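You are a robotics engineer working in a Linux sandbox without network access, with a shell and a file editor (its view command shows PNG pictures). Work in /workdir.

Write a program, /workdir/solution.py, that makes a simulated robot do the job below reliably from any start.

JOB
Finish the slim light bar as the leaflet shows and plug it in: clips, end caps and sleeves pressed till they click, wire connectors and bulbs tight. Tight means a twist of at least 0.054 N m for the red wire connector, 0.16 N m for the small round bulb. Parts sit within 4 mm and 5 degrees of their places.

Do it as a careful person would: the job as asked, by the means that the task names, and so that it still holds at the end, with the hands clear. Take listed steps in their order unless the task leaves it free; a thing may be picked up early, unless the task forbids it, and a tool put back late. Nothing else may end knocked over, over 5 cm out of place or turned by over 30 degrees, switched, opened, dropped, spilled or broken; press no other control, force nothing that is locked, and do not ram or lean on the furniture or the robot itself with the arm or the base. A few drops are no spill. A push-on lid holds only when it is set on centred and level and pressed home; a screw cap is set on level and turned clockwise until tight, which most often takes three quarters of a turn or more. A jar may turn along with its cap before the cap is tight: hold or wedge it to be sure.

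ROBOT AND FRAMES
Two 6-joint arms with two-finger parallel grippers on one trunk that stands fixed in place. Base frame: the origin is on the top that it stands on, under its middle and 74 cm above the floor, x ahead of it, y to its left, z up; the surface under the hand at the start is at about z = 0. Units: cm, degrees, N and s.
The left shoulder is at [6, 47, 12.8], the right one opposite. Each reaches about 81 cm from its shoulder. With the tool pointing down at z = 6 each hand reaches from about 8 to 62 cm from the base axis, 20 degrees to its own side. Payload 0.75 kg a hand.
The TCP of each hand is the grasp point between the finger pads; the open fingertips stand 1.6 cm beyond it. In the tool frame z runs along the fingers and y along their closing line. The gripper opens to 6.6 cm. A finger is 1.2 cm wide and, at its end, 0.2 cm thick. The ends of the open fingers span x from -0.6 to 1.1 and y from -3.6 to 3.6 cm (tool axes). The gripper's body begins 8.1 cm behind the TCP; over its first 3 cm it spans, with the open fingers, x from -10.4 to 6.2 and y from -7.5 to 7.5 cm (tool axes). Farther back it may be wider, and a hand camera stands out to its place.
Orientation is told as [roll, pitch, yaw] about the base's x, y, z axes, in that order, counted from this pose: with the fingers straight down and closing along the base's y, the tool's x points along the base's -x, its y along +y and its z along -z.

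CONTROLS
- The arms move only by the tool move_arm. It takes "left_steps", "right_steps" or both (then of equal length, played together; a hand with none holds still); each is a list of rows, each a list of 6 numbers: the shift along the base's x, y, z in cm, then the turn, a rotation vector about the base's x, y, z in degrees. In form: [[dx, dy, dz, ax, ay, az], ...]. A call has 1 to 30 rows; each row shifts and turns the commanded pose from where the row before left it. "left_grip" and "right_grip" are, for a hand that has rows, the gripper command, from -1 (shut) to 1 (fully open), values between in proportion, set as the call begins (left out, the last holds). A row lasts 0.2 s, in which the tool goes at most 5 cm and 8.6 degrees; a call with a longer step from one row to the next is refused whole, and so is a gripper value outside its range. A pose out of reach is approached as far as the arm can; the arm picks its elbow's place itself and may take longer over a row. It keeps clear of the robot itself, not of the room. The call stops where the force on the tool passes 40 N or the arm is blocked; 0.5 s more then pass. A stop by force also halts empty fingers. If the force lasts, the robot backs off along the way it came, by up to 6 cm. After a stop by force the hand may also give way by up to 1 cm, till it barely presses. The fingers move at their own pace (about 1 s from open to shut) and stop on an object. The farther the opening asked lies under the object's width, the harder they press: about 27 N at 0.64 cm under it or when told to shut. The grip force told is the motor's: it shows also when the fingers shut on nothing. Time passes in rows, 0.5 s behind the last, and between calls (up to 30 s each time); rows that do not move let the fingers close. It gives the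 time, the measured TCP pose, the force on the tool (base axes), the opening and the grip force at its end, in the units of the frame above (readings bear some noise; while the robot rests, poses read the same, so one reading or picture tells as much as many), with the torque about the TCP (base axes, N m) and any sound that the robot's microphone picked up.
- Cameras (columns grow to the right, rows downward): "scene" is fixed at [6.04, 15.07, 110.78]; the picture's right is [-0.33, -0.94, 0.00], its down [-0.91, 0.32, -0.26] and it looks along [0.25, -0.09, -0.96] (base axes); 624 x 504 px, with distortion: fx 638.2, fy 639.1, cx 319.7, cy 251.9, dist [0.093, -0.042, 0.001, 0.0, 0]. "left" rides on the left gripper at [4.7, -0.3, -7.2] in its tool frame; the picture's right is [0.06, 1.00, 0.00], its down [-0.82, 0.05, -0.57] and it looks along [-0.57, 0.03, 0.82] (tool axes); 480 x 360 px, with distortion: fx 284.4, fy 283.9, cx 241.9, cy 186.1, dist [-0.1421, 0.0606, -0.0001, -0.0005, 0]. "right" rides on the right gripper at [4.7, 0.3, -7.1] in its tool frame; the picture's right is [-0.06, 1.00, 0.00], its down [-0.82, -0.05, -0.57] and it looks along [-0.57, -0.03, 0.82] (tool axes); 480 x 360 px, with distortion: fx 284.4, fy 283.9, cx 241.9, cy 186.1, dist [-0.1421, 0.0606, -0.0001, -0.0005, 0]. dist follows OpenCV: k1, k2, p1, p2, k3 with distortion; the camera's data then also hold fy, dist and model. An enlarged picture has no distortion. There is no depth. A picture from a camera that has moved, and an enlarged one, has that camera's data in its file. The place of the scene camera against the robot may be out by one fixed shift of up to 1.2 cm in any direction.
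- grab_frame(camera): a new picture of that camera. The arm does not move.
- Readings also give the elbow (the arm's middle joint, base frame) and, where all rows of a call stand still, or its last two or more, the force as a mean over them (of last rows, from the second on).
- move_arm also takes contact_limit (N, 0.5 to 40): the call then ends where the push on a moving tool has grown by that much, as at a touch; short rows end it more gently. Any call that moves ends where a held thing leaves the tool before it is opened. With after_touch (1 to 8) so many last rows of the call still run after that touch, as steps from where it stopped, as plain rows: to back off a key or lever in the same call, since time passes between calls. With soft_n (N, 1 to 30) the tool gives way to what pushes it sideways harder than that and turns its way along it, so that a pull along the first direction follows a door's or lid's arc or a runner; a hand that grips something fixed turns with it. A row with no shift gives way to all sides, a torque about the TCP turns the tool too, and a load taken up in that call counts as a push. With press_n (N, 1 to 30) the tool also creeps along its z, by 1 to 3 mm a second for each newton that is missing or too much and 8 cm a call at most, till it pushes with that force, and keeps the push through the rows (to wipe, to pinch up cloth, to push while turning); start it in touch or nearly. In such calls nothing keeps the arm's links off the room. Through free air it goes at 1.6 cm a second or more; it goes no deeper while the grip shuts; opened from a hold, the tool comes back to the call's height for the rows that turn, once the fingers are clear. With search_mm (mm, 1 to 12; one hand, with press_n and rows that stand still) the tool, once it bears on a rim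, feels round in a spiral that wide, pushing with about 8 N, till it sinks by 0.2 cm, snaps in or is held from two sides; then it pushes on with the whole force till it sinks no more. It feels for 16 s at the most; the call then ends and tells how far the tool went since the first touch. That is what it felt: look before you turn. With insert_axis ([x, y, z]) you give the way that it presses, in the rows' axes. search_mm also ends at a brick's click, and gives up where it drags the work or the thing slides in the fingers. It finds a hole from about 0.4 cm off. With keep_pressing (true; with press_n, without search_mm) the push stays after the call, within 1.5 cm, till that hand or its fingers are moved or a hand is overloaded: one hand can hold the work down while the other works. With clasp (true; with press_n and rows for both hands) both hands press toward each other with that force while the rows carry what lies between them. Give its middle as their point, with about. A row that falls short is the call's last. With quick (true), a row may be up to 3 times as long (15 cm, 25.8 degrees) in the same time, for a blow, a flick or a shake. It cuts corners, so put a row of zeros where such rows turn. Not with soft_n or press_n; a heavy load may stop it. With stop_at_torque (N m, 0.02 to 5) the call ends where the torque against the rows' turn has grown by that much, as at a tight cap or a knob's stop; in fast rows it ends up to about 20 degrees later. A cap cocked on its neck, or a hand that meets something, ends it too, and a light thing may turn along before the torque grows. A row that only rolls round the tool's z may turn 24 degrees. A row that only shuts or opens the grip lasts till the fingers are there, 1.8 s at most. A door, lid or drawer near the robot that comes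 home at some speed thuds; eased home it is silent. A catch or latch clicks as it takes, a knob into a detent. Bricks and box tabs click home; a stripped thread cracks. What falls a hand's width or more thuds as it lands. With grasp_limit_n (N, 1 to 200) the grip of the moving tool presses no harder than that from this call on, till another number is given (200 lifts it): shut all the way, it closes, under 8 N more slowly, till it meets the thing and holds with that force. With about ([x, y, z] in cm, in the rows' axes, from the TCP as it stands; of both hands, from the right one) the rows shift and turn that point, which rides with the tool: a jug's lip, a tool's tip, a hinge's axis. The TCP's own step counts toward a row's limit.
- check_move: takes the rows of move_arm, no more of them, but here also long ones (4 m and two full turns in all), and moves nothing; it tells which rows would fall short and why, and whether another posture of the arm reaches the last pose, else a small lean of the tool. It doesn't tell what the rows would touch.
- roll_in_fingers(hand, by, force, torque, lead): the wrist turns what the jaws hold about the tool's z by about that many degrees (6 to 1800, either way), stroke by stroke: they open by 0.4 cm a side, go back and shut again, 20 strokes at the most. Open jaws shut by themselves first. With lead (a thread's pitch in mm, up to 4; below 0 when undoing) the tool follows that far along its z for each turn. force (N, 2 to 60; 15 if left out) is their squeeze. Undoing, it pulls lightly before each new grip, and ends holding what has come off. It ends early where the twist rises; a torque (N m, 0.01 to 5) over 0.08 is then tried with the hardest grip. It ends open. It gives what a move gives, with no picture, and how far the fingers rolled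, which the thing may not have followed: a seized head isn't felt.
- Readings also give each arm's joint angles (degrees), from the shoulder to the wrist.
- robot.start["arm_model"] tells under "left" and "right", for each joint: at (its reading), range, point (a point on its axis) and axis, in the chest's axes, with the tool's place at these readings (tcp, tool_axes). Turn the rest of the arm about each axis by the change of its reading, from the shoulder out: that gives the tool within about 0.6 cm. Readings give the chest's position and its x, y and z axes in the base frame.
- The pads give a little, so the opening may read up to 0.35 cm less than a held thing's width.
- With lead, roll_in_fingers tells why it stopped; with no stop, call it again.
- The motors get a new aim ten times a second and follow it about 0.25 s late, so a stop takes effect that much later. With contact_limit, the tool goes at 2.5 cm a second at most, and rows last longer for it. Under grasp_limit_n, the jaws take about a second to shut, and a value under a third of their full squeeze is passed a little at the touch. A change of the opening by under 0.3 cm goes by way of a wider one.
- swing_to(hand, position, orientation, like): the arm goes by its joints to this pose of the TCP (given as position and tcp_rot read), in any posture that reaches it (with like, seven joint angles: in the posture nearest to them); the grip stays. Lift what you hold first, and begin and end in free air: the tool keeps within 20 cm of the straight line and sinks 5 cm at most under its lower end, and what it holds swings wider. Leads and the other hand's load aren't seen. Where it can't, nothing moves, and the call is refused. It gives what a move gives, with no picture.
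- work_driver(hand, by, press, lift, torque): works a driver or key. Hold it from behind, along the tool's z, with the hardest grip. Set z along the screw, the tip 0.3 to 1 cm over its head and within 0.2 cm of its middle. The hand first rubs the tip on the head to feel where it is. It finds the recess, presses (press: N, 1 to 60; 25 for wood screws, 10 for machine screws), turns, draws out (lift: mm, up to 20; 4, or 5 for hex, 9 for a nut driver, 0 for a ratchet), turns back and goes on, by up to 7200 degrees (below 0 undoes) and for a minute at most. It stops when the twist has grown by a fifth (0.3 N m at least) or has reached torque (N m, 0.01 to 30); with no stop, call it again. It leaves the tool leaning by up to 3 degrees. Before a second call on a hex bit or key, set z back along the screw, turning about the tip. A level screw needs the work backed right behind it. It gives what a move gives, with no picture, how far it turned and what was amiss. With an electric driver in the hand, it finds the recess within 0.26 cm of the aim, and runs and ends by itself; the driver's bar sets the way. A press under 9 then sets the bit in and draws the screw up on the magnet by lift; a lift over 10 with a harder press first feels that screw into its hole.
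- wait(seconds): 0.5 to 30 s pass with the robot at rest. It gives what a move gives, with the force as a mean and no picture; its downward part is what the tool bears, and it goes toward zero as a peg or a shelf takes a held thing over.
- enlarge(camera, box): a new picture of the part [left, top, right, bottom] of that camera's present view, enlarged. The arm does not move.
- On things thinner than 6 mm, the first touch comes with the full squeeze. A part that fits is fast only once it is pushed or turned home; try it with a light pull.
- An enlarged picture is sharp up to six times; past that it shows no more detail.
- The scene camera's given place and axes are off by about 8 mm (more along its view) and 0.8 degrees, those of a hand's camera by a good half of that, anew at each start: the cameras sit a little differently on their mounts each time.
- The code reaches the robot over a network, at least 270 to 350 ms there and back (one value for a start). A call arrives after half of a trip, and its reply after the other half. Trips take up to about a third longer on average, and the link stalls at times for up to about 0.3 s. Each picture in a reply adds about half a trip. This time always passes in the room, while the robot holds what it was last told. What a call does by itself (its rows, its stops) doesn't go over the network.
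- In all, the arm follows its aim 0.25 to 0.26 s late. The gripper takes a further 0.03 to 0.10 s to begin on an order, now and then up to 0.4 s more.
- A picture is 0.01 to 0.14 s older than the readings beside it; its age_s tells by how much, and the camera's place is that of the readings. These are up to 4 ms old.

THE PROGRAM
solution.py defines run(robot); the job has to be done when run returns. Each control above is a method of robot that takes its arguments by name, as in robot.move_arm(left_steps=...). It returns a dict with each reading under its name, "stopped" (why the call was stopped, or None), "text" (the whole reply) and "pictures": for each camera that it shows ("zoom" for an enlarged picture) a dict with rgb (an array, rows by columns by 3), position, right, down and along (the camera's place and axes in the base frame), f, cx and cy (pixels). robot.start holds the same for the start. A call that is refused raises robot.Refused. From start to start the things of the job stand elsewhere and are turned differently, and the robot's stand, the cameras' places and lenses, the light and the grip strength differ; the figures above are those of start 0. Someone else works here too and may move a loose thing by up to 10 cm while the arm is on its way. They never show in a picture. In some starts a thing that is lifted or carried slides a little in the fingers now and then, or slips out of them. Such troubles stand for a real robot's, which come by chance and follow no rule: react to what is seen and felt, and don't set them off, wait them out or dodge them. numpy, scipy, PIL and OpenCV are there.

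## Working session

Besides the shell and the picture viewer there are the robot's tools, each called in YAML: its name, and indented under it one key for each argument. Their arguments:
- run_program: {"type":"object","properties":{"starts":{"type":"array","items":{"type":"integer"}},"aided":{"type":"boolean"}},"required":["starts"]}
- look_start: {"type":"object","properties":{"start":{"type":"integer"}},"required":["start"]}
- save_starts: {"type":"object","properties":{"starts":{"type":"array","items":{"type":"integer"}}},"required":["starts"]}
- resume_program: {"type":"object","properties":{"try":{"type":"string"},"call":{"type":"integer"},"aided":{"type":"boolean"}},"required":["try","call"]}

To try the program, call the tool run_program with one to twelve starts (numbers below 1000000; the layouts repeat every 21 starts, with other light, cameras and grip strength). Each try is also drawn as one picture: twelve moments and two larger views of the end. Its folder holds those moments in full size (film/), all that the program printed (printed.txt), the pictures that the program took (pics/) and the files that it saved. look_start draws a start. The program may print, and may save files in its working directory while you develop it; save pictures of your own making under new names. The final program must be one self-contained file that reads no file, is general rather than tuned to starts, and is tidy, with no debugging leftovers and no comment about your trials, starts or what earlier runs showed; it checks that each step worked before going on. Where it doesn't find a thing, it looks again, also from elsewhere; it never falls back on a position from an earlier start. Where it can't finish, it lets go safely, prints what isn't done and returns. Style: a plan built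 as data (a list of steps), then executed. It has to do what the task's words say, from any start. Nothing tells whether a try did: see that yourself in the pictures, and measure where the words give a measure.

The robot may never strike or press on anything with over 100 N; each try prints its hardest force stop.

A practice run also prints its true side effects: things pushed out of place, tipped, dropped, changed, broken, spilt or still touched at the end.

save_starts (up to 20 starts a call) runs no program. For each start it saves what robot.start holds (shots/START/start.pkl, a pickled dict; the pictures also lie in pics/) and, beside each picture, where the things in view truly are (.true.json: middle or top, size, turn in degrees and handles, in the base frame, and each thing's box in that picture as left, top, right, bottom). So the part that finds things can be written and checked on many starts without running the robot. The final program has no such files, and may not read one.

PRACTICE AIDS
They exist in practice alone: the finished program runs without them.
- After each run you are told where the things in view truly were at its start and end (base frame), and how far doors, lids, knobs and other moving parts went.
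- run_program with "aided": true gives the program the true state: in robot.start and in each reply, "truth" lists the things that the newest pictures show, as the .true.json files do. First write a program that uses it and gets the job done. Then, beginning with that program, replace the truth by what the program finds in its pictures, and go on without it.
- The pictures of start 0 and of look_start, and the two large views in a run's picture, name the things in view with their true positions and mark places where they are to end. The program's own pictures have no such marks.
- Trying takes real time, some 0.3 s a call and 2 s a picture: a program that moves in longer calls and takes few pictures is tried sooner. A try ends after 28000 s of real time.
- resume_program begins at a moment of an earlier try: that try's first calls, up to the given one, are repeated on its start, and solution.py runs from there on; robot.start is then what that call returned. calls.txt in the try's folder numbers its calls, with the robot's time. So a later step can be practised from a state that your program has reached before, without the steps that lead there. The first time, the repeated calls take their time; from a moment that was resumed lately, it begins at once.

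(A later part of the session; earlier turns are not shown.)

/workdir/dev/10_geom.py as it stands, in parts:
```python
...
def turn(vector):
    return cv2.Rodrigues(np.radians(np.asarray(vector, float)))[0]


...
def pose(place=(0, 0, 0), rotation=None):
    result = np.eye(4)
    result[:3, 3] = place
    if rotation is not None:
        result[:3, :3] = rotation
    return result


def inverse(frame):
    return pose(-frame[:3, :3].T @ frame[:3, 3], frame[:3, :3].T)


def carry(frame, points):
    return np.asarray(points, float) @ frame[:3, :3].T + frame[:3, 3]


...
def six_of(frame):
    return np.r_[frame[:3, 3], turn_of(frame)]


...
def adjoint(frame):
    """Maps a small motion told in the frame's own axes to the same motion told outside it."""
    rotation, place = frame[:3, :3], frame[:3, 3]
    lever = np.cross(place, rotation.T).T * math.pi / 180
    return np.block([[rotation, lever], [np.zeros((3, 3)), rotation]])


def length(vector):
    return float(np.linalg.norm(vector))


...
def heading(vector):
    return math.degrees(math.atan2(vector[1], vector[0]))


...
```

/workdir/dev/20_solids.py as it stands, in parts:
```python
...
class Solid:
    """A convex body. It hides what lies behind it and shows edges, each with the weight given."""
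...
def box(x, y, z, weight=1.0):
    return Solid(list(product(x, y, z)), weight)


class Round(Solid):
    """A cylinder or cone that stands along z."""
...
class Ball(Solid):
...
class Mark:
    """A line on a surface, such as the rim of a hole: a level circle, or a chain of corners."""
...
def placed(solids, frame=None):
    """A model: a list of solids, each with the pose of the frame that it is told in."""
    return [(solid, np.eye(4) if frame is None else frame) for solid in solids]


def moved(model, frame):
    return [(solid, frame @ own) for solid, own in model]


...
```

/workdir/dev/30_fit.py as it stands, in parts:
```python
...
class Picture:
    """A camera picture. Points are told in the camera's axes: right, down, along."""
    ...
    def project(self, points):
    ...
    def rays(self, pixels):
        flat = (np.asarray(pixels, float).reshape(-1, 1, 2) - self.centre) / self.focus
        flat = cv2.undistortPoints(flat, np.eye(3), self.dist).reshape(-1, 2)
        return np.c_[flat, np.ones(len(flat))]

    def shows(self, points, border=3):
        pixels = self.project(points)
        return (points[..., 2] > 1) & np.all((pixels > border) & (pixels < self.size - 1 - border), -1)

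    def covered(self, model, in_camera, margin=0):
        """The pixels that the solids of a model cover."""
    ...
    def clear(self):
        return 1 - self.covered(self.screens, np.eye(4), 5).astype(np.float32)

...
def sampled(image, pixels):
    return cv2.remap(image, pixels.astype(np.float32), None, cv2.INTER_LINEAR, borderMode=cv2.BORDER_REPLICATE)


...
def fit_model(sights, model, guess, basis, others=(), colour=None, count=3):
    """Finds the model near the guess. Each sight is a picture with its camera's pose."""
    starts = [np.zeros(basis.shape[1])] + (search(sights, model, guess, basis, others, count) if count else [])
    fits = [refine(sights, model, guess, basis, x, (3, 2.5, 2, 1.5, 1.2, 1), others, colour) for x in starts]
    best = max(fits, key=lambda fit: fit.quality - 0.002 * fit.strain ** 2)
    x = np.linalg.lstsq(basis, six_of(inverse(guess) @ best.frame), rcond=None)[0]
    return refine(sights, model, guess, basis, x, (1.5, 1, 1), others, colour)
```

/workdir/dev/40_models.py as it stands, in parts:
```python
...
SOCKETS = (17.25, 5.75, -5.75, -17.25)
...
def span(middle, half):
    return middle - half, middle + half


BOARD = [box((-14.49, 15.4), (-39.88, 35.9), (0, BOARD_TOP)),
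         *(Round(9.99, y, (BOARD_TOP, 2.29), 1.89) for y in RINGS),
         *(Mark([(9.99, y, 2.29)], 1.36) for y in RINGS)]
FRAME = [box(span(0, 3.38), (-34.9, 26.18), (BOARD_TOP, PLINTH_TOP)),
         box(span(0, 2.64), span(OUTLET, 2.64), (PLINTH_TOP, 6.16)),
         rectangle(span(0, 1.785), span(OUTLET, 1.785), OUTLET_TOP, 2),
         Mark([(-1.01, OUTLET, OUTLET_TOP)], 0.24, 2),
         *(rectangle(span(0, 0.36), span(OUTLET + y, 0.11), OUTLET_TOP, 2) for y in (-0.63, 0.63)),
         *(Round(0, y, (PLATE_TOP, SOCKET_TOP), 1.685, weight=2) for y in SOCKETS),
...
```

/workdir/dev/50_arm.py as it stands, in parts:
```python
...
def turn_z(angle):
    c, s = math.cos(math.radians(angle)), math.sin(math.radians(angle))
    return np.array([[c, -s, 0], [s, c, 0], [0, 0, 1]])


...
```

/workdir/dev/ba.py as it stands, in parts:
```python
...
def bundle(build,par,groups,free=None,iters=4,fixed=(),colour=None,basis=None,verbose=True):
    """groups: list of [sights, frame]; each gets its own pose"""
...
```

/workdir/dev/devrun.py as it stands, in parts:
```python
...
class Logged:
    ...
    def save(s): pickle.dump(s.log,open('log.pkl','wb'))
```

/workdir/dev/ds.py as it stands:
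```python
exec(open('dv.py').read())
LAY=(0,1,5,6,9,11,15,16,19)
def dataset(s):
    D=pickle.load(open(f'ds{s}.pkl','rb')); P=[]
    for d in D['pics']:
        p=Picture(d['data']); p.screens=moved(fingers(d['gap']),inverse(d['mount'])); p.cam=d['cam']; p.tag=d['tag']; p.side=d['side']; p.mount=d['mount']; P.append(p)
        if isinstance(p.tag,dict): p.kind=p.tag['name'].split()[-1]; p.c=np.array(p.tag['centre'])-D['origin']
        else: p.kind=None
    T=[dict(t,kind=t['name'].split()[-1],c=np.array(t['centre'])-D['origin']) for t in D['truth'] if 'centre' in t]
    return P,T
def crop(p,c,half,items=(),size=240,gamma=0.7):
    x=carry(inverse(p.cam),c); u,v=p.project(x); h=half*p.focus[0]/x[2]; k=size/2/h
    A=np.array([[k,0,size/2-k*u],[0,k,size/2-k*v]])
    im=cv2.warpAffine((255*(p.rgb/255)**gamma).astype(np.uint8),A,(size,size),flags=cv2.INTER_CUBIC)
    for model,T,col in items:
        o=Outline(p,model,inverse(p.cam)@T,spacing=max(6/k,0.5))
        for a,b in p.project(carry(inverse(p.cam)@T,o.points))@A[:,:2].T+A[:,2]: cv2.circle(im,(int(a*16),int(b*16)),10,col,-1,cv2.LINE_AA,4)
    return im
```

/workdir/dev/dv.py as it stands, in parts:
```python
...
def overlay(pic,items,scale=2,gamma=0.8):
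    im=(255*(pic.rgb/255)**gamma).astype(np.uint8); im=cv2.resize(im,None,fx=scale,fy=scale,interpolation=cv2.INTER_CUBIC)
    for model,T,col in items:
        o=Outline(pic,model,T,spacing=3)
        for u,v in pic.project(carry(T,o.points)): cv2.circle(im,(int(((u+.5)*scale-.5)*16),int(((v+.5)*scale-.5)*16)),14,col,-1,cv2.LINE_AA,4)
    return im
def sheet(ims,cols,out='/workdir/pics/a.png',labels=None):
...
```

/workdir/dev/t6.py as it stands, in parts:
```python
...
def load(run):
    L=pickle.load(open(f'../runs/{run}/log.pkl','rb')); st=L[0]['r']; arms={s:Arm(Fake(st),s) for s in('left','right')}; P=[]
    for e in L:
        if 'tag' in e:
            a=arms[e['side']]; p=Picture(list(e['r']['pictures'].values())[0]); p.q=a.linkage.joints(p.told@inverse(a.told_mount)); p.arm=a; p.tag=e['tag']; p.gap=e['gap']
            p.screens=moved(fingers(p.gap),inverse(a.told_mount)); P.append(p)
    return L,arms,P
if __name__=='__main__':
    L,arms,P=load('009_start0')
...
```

View /workdir/pics/a.png

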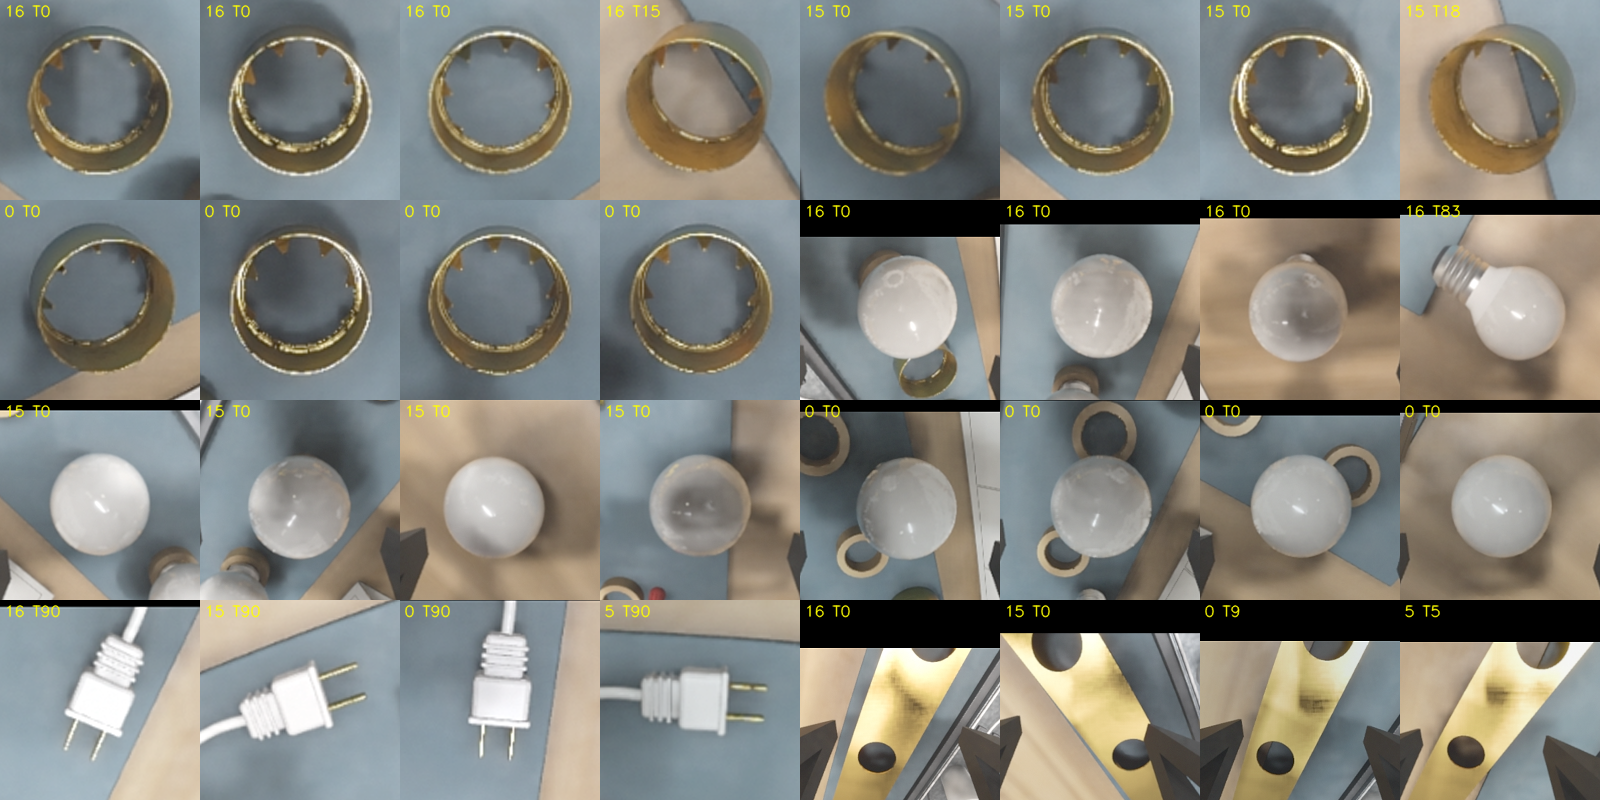

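```bash
cd /workdir/dev; cat ba.py; sed -n 1,12p t2.py | cut -c1-220
```

```text
exec(open('dv.py').read())
def rawpts(model,eye,steps):
    out=[]
    for (s,fr),st in zip(model,steps):
        if s.weight>0:
            for k,(p,t,o) in enumerate(s.edges(carry(inverse(fr),eye),st)): out.append(carry(fr,p))
    return np.vstack(out)
def bundle(build,par,groups,free=None,iters=4,fixed=(),colour=None,basis=None,verbose=True):
    """groups: list of [sights, frame]; each gets its own pose"""
    from scipy.spatial import cKDTree
    names=[n for n in par if n not in fixed]
    for it in range(iters):
        M=build(par); Ms=[build({**par,n:par[n]+0.01}) for n in names]
        H=np.eye(len(names))*4.; g=np.zeros(len(names)); qs=[]
        for G in groups:
            sights,frame=G[:2]; B=np.diag([.3,.3,.3,1.5,1.5,1.5]) if len(G)<3 else G[2]
            f=refine(sights,M,frame,B,np.zeros(B.shape[1]),(2,1.5,1),colour=colour); G[1]=frame=f.frame; qs.append(f.quality)
            A=[];W=[];r=[]
            for pic,cam in sights:
                T=inverse(cam)@frame; o=Outline(pic,M,T)
                if not len(o.points): continue
                px,nm,rt=o.linearised(T,B); rch=1.5 if pic.focus[0]<1000 else 2.5
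                off,st=o.nearest_edges(px,nm,rch,colour); eye=inverse(T)[:3,3]
                cols=[]
                for M2 in Ms:
                    col=np.zeros(len(px))
                    for (s,fr),(s2,fr2) in zip(M,M2):
                        if s.weight==0 or (np.allclose(s.corners,s2.corners) and getattr(s,'radius',0)==getattr(s2,'radius',0) and np.allclose(fr,fr2)): continue
                        idx=np.where(np.linalg.norm(o.points-o.outward-carry(fr,s.centre),axis=1)<1e-6)[0] if 1 else 0
                        if not len(idx): continue
                        def dense(s,fr):
                            E=list(s.edges(carry(inverse(fr),eye),0.02)); return carry(fr,np.vstack([e[0] for e in E])),np.vstack([e[1] for e in E])@fr[:3,:3].T
                        res=[]
                        for ss,ff in((s,fr),(s2,fr2)):
                            P,D=dense(ss,ff); d,j=cKDTree(np.c_[P,np.abs(D)*0.3]).query(np.c_[o.points[idx],np.abs(o.tangents[idx])*0.3]); Q=P[j]+D[j]*((o.points[idx]-P[j])*D[j]).sum(1)[:,None]
                            res.append((Q,np.linalg.norm(Q-o.points[idx],axis=1)))
                        ok=res[0][1]<0.006
                        col[idx]+=ok*np.clip(((pic.project(carry(T,res[1][0]))-pic.project(carry(T,res[0][0])))*nm[idx]).sum(1)/0.01,-300,300)
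                    cols.append(col)
                A.append(np.c_[np.einsum('ni,nik->nk',nm,rt),np.array(cols).T]); r.append(off); W.append(0.5*o.weights*st/(1+(off/rch)**2)**2)
            if not A: continue
            A=np.vstack(A);r=np.concatenate(r);W=np.concatenate(W); k=B.shape[1]
            N=A.T@(A*W[:,None]); b=A.T@(W*r); Ni=np.linalg.inv(N[:k,:k]+np.eye(k))
            H+=N[k:,k:]-N[k:,:k]@Ni@N[:k,k:]; g+=b[k:]-N[k:,:k]@Ni@b[:k]
        d=np.linalg.solve(H,g)
        for n,v in zip(names,d): par[n]+=v
        sd=np.sqrt(np.diag(np.linalg.inv(H)))
        if verbose: print('q %.3f'%np.mean(qs),'maxstep %.3f'%np.abs(d).max())
    print(' '.join('%s=%.3f(%.0f)'%(n,par[n],s*1000) for n,s in zip(names,sd)))
    return par
exec(open('ba.py').read())
exec(open('t1.py').read().split("if __name__")[0].split('\n',1)[1])
par=dict(bx0=-14.5,bx1=15.5,by0=-40,by1=36,bt=0.92,rx=10,ry=2.2,rp=8.3,rt=2.2,ro=1.95,ri=1.4,pw=3.4,p0=-35,p1=26.25,pt=1.97,ow=2.68,oy=-31.55,ot=6.18,fw=1.81,ft=6.28,gx=-1.05,gr=.25,sl=.38,sw=.11,sp=.635,sr=1.7,si=1.38,s
def build(p):
    globals().update({'_'+k:v for k,v in p.items()}); S=(_s1,_s2,-_s2,-_s1)
    return placed([box((_bx0,_bx1),(_by0,_by1),(0,_bt)),*(Round(_rx,_ry+i*_rp,(_bt,_rt),_ro) for i in range(4)),*(Mark([(_rx,_ry+i*_rp,_rt+1e-3)],_ri) for i in range(4)),
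     box(span(0,_pw),(_p0,_p1),(_bt,_pt)),box(span(0,_ow),span(_oy,_ow),(_pt,_ot)),rectangle(span(0,_fw),span(_oy,_fw),_ft,2),Mark([(_gx,_oy,_ft)],_gr,2),
     *(rectangle(span(0,_sl),span(_oy+y,_sw),_ft,2) for y in(-_sp,_sp)),*(Round(0,y,(_plt,_st),_sr,weight=2) for y in S),*(Mark([(0,y,_st)],_si,2) for y in S),
     rectangle(span(0,_plw),span(0,_pll),_plt,.5),*(box(span(x,0.05),span(0,23.05),(_plt,2.97),0) for x in(-2.53,2.53)),*(Round(x,y,(_plt,_gt),_gr2) for x in(-_gx2,_gx2) for y in(_gy,-_gy)),
     *(box((s*_ci,s*_cx),span(y,_cy),(_plt,_ct)) for s in(-1,1) for y in(0,_c2)),*(box((s*_ce,s*_ci),(y+t*_cyi,y+t*_cy),(_plt,_ct)) for s in(-1,1) for t in(-1,1) for y in(0,_c2))])
groups=[]
for s in (0,3,4,17):
```

```bash
cd /workdir/dev; cat > t9.py <<'E'
exec(open('ba.py').read()); exec(open('ds.py').read().split('\n',1)[1])
def G(p): globals().update({'_'+k:v for k,v in p.items()})
def clip(p):
    G(p); return placed([box(span(0,_l),span(0,_w),(_n,_h)),*(box((s*_i,s*_o),span(0,_fw),(0,_n)) for s in(-1,1))])
def cap(p):
    G(p); return placed([box(span(0,_l),span(0,_w),(_n,_h)),*(box((s*_i,s*_l),span(0,_w),(0,_n)) for s in(-1,1)),box(span(0,_i),span(0,_w),(_b,_n))])
def conn(p):
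    G(p); return placed([Round(0,0,(0,_m),_r0,_r1,rims=(True,False)),Round(0,0,(_m,_h),_r1,_r2,rims=(False,True))])
def sleeve(p):
    G(p); return placed([Tube(0,0,(0,_h),_r,_rt)])
def bulb(p):
    G(p); return placed([Ball((0,0,_c),_r),Round(0,0,(_z0,_z1),_rs,rims=(True,False)),Round(0,0,(_z1,_z2),_n1,_n2,rims=(True,False))])
def plug(p):
    G(p); return placed([box(span(0,_ft),span(0,_fw),(0,_fh)),box(span(0,_bt),span(0,_bw),(_fh,_bh)),box(span(0,_nt),span(0,_nw),(_bh,_nh)),*(box(span(0,_pt),span(y,0.07),(-_pl,0)) for y in(-_ps,_ps))])
def cover(p):
    G(p); return placed([box(span(0,_w),span(0,_l),(0,_h)),*(Mark([(0,y,_h+.001)],_r) for y in SOCKETS)])
class Tube(Round):
    def hides(self,points,eye,margin=-0.015):
        top=self.ends[1]; rays=eye-points
        through=points+rays*((top[2]-points[:,2])/np.where(np.abs(rays[:,2])<1e-6,1e-6,rays[:,2]))[:,None]
        return Round.hides(self,points,eye,margin)&(np.linalg.norm(through[:,:2]-top[:2],axis=1)>self.radii[1])
    def edges(self,eye,step):
        yield from Round.edges(self,eye,step)
MODELS=dict(clip=(clip,dict(l=1.2,w=.7,n=.7,h=1.9,i=.4,o=1.15,fw=.65),('h',)),cap=(cap,dict(l=2.9,w=.8,n=1.5,h=3.6,i=.5,b=.75),('h',)),connector=(conn,dict(m=.8,r0=.68,r1=.68,r2=.45,h=2.4),('m','h')),
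 sleeve=(sleeve,dict(h=2.2,r=2.5,rt=2.5),()),bulb=(bulb,dict(c=5.3,r=2.6,z0=.3,z1=2.3,rs=1.3,z2=3.4,n1=1.3,n2=1.8),('z2',)),plug=(plug,dict(ft=.75,fw=1.15,fh=.25,bt=.65,bw=1.05,bh=1.8,nt=.55,nw=.8,nh=3.4,pt=.3,pl=1.6,ps=.63),()),cover=(cover,dict(w=2.9,l=23.2,h=3.6,r=1.9),('h',)))
def rests(kind,t):
    if kind=='plug': return [pose((0,0,0),turn((90,0,0))@turn((0,0,90)))@pose((0,0,-.9))]
    c=pose((0,0,-t['size'][2]/2))
    if t['tilt']<45: return [c]
    return [pose(rotation=turn(v))@c for v in ((90,0,0),(0,90,0))]
if __name__=='__main__':
  DS={s:dataset(s) for s in LAY}; found=[]
  for kind in sys.argv[1:]:
    build,par,fixed=MODELS[kind]; M=build(par); groups=[]; ims=[]
    for s,(P,T) in DS.items():
        for t in T:
            if t['kind']!=kind: continue
            sights=[(p,p.cam) for p in P if p.shows(carry(inverse(p.cam),t['c']),15) and sampled(p.clear(),p.project(carry(inverse(p.cam),t['c']))[None,None])[0,0]>.5 and length(p.cam[:3,3]-t['c'])<50]
            sights=sorted(sights,key=lambda v:length(v[1][:3,3]-t['c']))[:4]
            if not sights: continue
            best=None
            for R in rests(kind,t):
              for yaw in ((0,) if kind=='plug' else (t['yaw'],t['yaw']+90,t['yaw']+180,t['yaw']+270)[:4 if t['tilt']>45 else 2]):
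                g=pose(t['c'],turn_z(yaw))@R; tl=1+min(t['tilt']%90,90-t['tilt']%90)
                B=adjoint(inverse(g)@pose(t['c']))@np.diag([.1,.1,.06,tl,tl,3])
                f=fit_model(sights,M,g,B,count=2 if tl>2 else 0)
                if best is None or f.quality>best[0].quality: best=(f,B)
            groups.append([sights,best[0].frame,best[1]*0.5,s,t])
    par=bundle(build,par,groups,iters=3,fixed=fixed); M=build(par)
    for g in groups[::-1][:16]:
        p=g[0][0][0]; ims.append(crop(p,g[4]['c'],dict(clip=2.2,connector=2,cap=4.2,sleeve=3.6,bulb=5.5,plug=4,cover=25)[kind],[(M,g[1],(255,0,255))],size=200))
    pickle.dump(([(g[3],g[4],g[1]) for g in groups],par,ims),open(f'fit_{kind}.pkl','wb'))
E
(python3 t9.py clip connector bulb cover & python3 t9.py cap sleeve plug; wait) | grep -v maxstep
```

```text
l=1.183(5) w=0.681(4) n=0.632(14) i=0.409(13) o=1.162(8) fw=0.655(7)
r0=0.668(7) r1=0.658(9) r2=0.424(6)
c=5.311(7) r=2.579(2) z0=0.242(17) z1=2.142(24) rs=1.255(6) n1=1.212(18) n2=1.735(20)
w=2.902(3) l=23.184(11) r=1.882(4)
l=2.884(3) w=0.782(3) n=1.497(7) i=0.506(6) b=0.732(14)
h=2.187(7) r=2.466(3) rt=2.479(2)
ft=0.751(21) fw=1.220(9) fh=0.178(8) bt=0.637(20) bw=1.121(6) bh=1.776(8) nt=0.541(23) nw=0.803(7) nh=3.318(11) pt=0.287(14) pl=1.588(12) ps=0.637(4)
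```

```bash
cd /workdir/dev; cat > t10.py <<'E'
exec(open('t9.py').read().split("if __name__")[0])
ims=[]
for k in MODELS:
    F,par,im=pickle.load(open(f'fit_{k}.pkl','rb')); ims+=[im[i] for i in dict(clip=(1,2,5,6,10),cap=(1,2,8,9,15),connector=(0,5),sleeve=(0,4,9),bulb=(0,4,7,6),plug=(0,1,2),cover=(0,1))[k]]
    E=[]
    for s,t,T in F:
        c=carry(T,(0,0,.9) if k=='plug' else (0,0,t['size'][2]/2)); E.append(c-t['c'])
    E=np.array(E); print(k,E.mean(0),E.std(0))
sheet(ims,8)
E
python3 t10.py
```

```text
clip [-0.   -0.01 -0.06] [0.02 0.02 0.04]
cap [-0.05  0.02 -0.06] [0.08 0.05 0.06]
connector [-0.   -0.02 -0.  ] [0.04 0.05 0.01]
sleeve [-0.02  0.03  0.02] [0.04 0.04 0.03]
bulb [ 0.   -0.02 -0.07] [0.03 0.04 0.03]
plug [-0.02  0.08 -0.08] [0.02 0.06 0.04]
cover [-0.01  0.01 -0.02] [0.01 0.02 0.05]
```

View /workdir/pics/a.png

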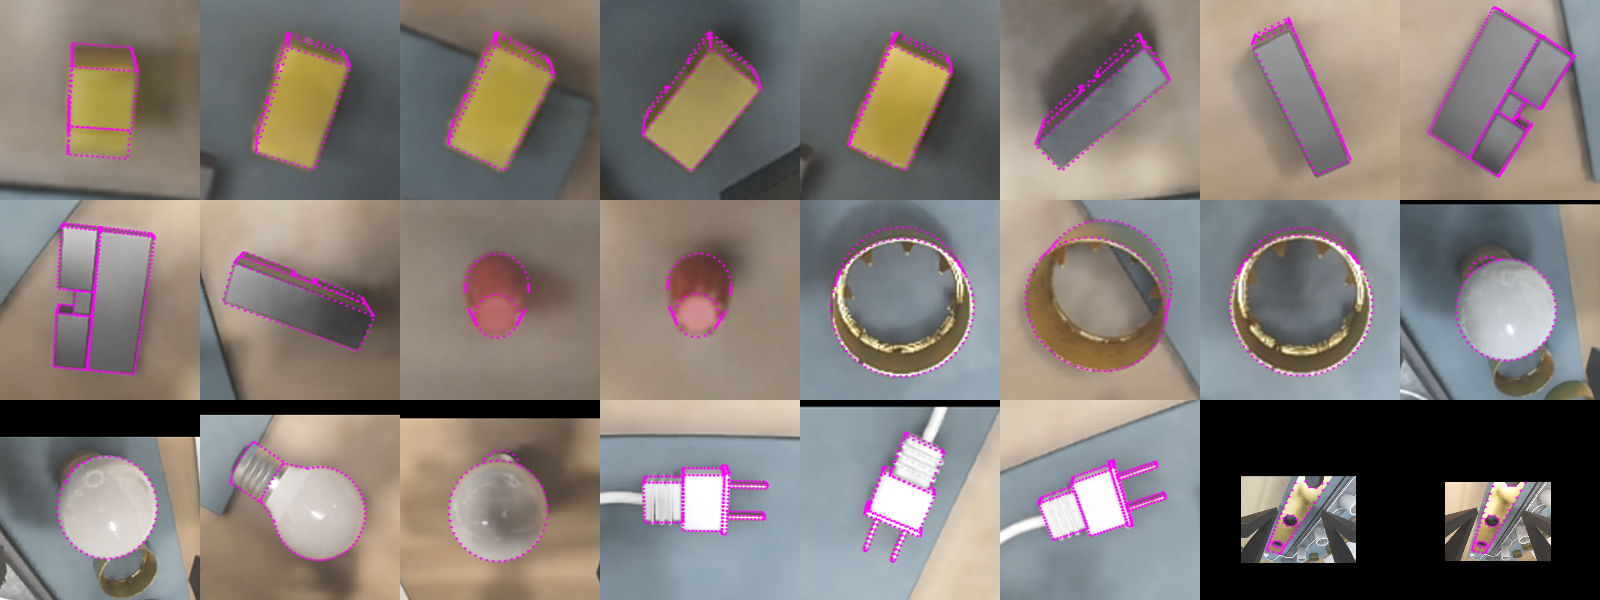

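```bash
cd /workdir/dev; cat > t11.py <<'E'
exec(open('t9.py').read().split("if __name__")[0])
FITS={k:pickle.load(open(f'fit_{k}.pkl','rb'))[:2] for k in MODELS}
PM={k:MODELS[k][0](FITS[k][1]) for k in MODELS}
def truths(s): return [(k,T) for k in MODELS for ss,t,T in FITS[k][0] if ss==s]
if __name__=='__main__':
  COL=dict(clip=(255,255,0),cap=(255,0,255),connector=(255,0,0),sleeve=(0,255,0),bulb=(255,255,255),plug=(0,255,255),wood=(160,100,40),board=(60,60,255))
  A=np.zeros((600,1600,3),np.uint8); rng=np.random.default_rng(0); S={k:[] for k in COL}
  for s in LAY:
    P,_=dataset(s); TT=truths(s)
    for p in P:
        if p.tag!='survey': continue
        C=inverse(p.cam); masks=[(k,p.covered(moved(PM[k],T),C)) for k,T in TT]; busy=np.any([m for k,m in masks],0)|p.covered(placed(BOARD[1:]+FRAME),C,3); clear=p.clear()>.5
        board=p.covered(placed(BOARD[:1]),C); table=p.covered(placed([box((-33,17),(-40,50),(-.1,0))]),C)&~board
        lg=np.log(p.smooth+4); er=lambda m,n=3: cv2.erode(m.astype(np.uint8),np.ones((n,n)))>0
        wood=er(table&~busy&clear,7); board=er(board&~busy&clear,7)
        if wood.sum()<300 or board.sum()<300: continue
        w=np.median(lg[wood],0); b=np.median(lg[board],0)
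        for k,m in [(k,er(m)&clear) for k,m in masks if k in COL]+[('wood',wood),('board',board)]:
            v=lg[m]-w
            if len(v)>10: S[k].append(v[rng.integers(len(v),size=25)])
        S.setdefault('ref',[]).append(np.r_[w[0]-w[1],w[2]-w[1],(b-w)[0]-(b-w)[1],(b-w)[2]-(b-w)[1],(b-w)[1],w[1]])
  print(np.percentile(S.pop('ref'),(0,10,50,90,100),axis=0))
  for k in ('wood','board','sleeve','bulb','plug','cap','clip','connector'):
    v=np.vstack(S[k]); u=np.c_[v[:,0]-v[:,1],v[:,2]-v[:,1],v[:,1]]; print(k,*np.percentile(u,(10,50,90),axis=0))
    for a,b,c in u[rng.permutation(len(u))[:2500]]:
        cv2.circle(A,(int(350+a*400),int(250-b*300)),1,COL[k],-1); cv2.circle(A,(int(1250+(b-a)*250),int(200-c*180)),1,COL[k],-1)
  Image.fromarray(A).save('../pics/a.png')
E
python3 t11.py
```

```text
[[-0.   -0.3  -0.33  0.08 -0.46  4.47]
 [ 0.11 -0.27 -0.31  0.27 -0.33  4.87]
 [ 0.14 -0.23 -0.28  0.29 -0.26  5.1 ]
 [ 0.18 -0.2  -0.25  0.31 -0.02  5.27]
 [ 0.21 -0.02 -0.15  0.33  0.3   5.37]]
wood [-0.02 -0.03 -0.22] [-0.  0.  0.] [0.02 0.04 0.1 ]
board [-0.31  0.27 -0.49] [-0.28  0.29 -0.25] [-0.24  0.32  0.03]
sleeve [-0.25 -0.26 -0.98] [-0.14  0.04 -0.58] [ 0.03  0.28 -0.13]
bulb [-0.17  0.16 -0.32] [-0.14  0.21  0.28] [-0.09  0.25  0.53]
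plug [-0.17  0.16 -0.52] [-0.13  0.23  0.21] [-0.11  0.25  0.37]
cap [-0.18  0.09 -1.18] [-0.14  0.23 -0.58] [-0.03  0.27 -0.13]
clip [-0.14 -0.62 -0.53] [-0.07 -0.15  0.2 ] [0.04 0.02 0.39]
connector [ 0.33 -0.01 -1.15] [ 0.6   0.09 -0.82] [ 0.77  0.21 -0.23]
```

View /workdir/pics/a.png

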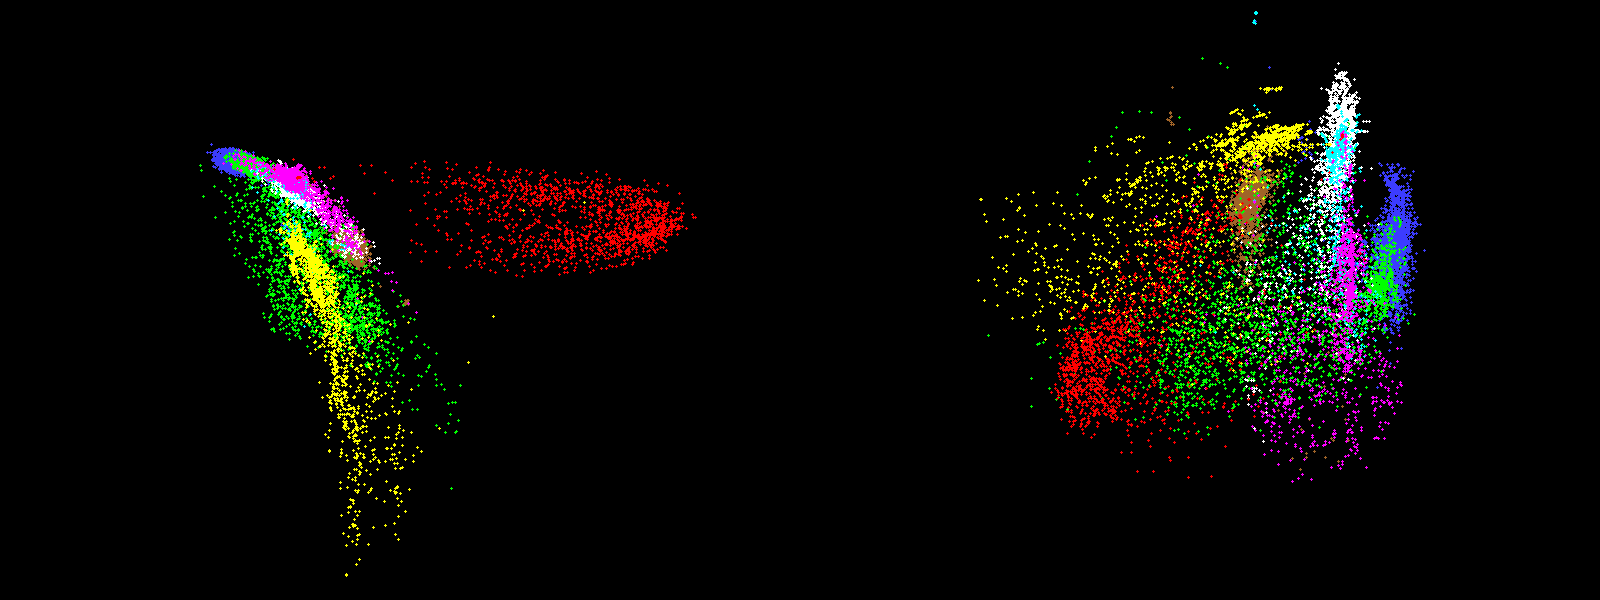

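```bash
cd /workdir/dev; python3 - <<'E'
exec(open('ba.py').read()); exec(open('ds.py').read().split('\n',1)[1])
P,_=dataset(0)
def hit(p,uv,z=0):
    r=p.cam[:3,:3]@p.rays([uv])[0]; return p.cam[:3,3]+r*(z-p.cam[2,3])/r[2]
S=[p for p in P if p.tag in('survey','bar')]
print(hit(S[2],(158,112)),hit(S[3],(283,170)),hit(S[11],(201,238)),hit(S[13],(305,146)))
def leaf(p): return placed([Mark([(p['x0'],p['y0'],0.1),(p['x0'],p['y1'],0.1),(p['x1'],p['y1'],p['z']),(p['x1'],p['y0'],p['z']),(p['x0'],p['y0'],0.1)])])
ims=[]
for s in (0,1,11,15):
    P,_=dataset(s); M=leaf(dict(x0=17.3,x1=30,y0=-21,y1=17.5,z=25)); p=[p for p in P if p.tag=='survey'][0 if s==0 else 2]
    ims.append(overlay(p,[(M,inverse(p.cam),(255,0,255))],1))
for s in (2,8,11,5):
    st=pickle.load(open(f'../shots/{s}/start.pkl','rb')); p=Picture(st['pictures']['scene']); o=(35.8,{2:-6.5,8:-1.5,11:8.5,5:-1.5}[s],0)
    ims.append(overlay(p,[(M+placed(BOARD[:1]),inverse(p.told)@pose(o),(255,0,255))],1)[:360,144:])
sheet(ims,4)
E
```

```text
[19.29 21.06  0.  ] [19.32 20.79  0.  ] [ 20.54 -20.41   0.  ] [ 20.  -20.6   0. ]
```

View /workdir/pics/a.png

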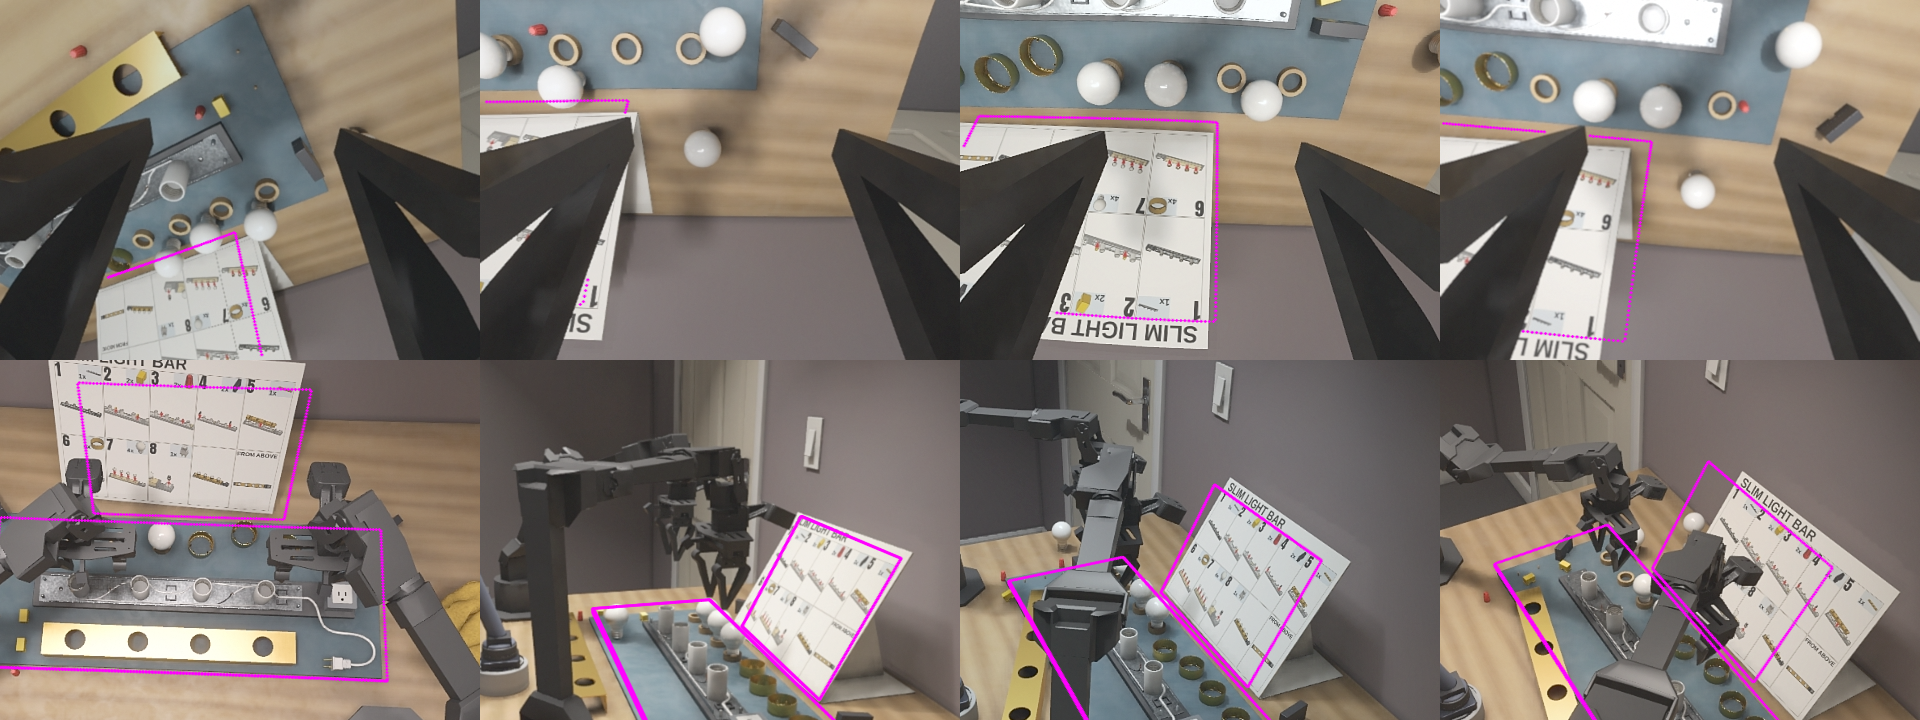

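```bash
cd /workdir/dev; python3 - <<'E'
exec(open('ba.py').read()); exec(open('ds.py').read().split('\n',1)[1])
def leaf(p): return placed([Solid([(x+d,y,z) for d in(0,0.1) for y in(-p['w'],p['w']) for x,z in((0,0.1),(p['x1'],p['z']))])])
par=dict(w=21,x1=12.5,z=26.9); groups=[]
for s in LAY:
    P,_=dataset(s); sights=[(p,p.cam) for p in P if p.tag=='survey']; M=leaf(par); B=np.diag([1,2,.01,.01,2,3])
    F=[fit_model(sights,M,pose((19.5,y,0)),B,count=1) for y in range(-10,11,4)]; f=max(F,key=lambda f:f.quality)
    print(s,np.array([g.quality for g in F]),six_of(f.frame)); groups.append([sights,f.frame,np.diag([1,1,.01,.01,.01,2])])
    groups[-1][1]=pose(f.frame[:3,3],turn_z(heading(f.frame[:,0])))
bundle(leaf,par,groups,iters=6)
for g in groups: print(six_of(g[1]))
E
```

```text
0 [0.48 0.78 0.78 0.78 0.78 0.57] [19.48  0.02  0.   -0.    3.47  1.19]
1 [0.61 0.61 0.61 0.61 0.52 0.31] [19.17 -2.16  0.   -0.    4.25  0.15]
5 [0.74 0.74 0.74 0.44 0.43 0.36] [18.68 -9.49  0.   -0.    4.58  0.94]
6 [0.51 0.73 0.73 0.73 0.73 0.41] [18.69 -1.97  0.   -0.    2.96 -0.24]
9 [0.72 0.72 0.72 0.5  0.38 0.41] [18.1  -4.24  0.   -0.    4.24  0.74]
11 [0.82 0.82 0.82 0.82 0.56 0.53] [18.81 -4.    0.   -0.    3.25 -0.85]
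15 [0.82 0.82 0.82 0.5  0.43 0.43] [19.41 -6.69  0.   -0.    3.41  1.81]
16 [0.37 0.68 0.68 0.68 0.67 0.68] [18.53  1.68  0.    0.    3.41 -1.99]
19 [0.7  0.7  0.69 0.7  0.45 0.45] [18.84 -2.95  0.    0.    2.99 -0.53]
q 0.639 maxstep 0.391
q 0.661 maxstep 0.646
q 0.695 maxstep 0.502
q 0.720 maxstep 0.312
q 0.734 maxstep 0.162
q 0.737 maxstep 0.076
w=20.954(7) x1=14.589(68) z=25.866(34)
[19.47  0.02  0.02 -0.    0.    1.15]
[19.18 -2.17  0.   -0.    0.    0.15]
[18.69 -9.49 -0.01 -0.01  0.    0.88]
[18.69 -1.99  0.   -0.    0.   -0.24]
[18.11 -4.26 -0.   -0.    0.    0.65]
[18.82 -3.96 -0.   -0.    0.   -0.83]
[19.42 -6.72  0.   -0.    0.    1.76]
[18.54  1.69  0.   -0.    0.   -1.95]
[18.84 -2.98  0.    0.    0.   -0.58]
```

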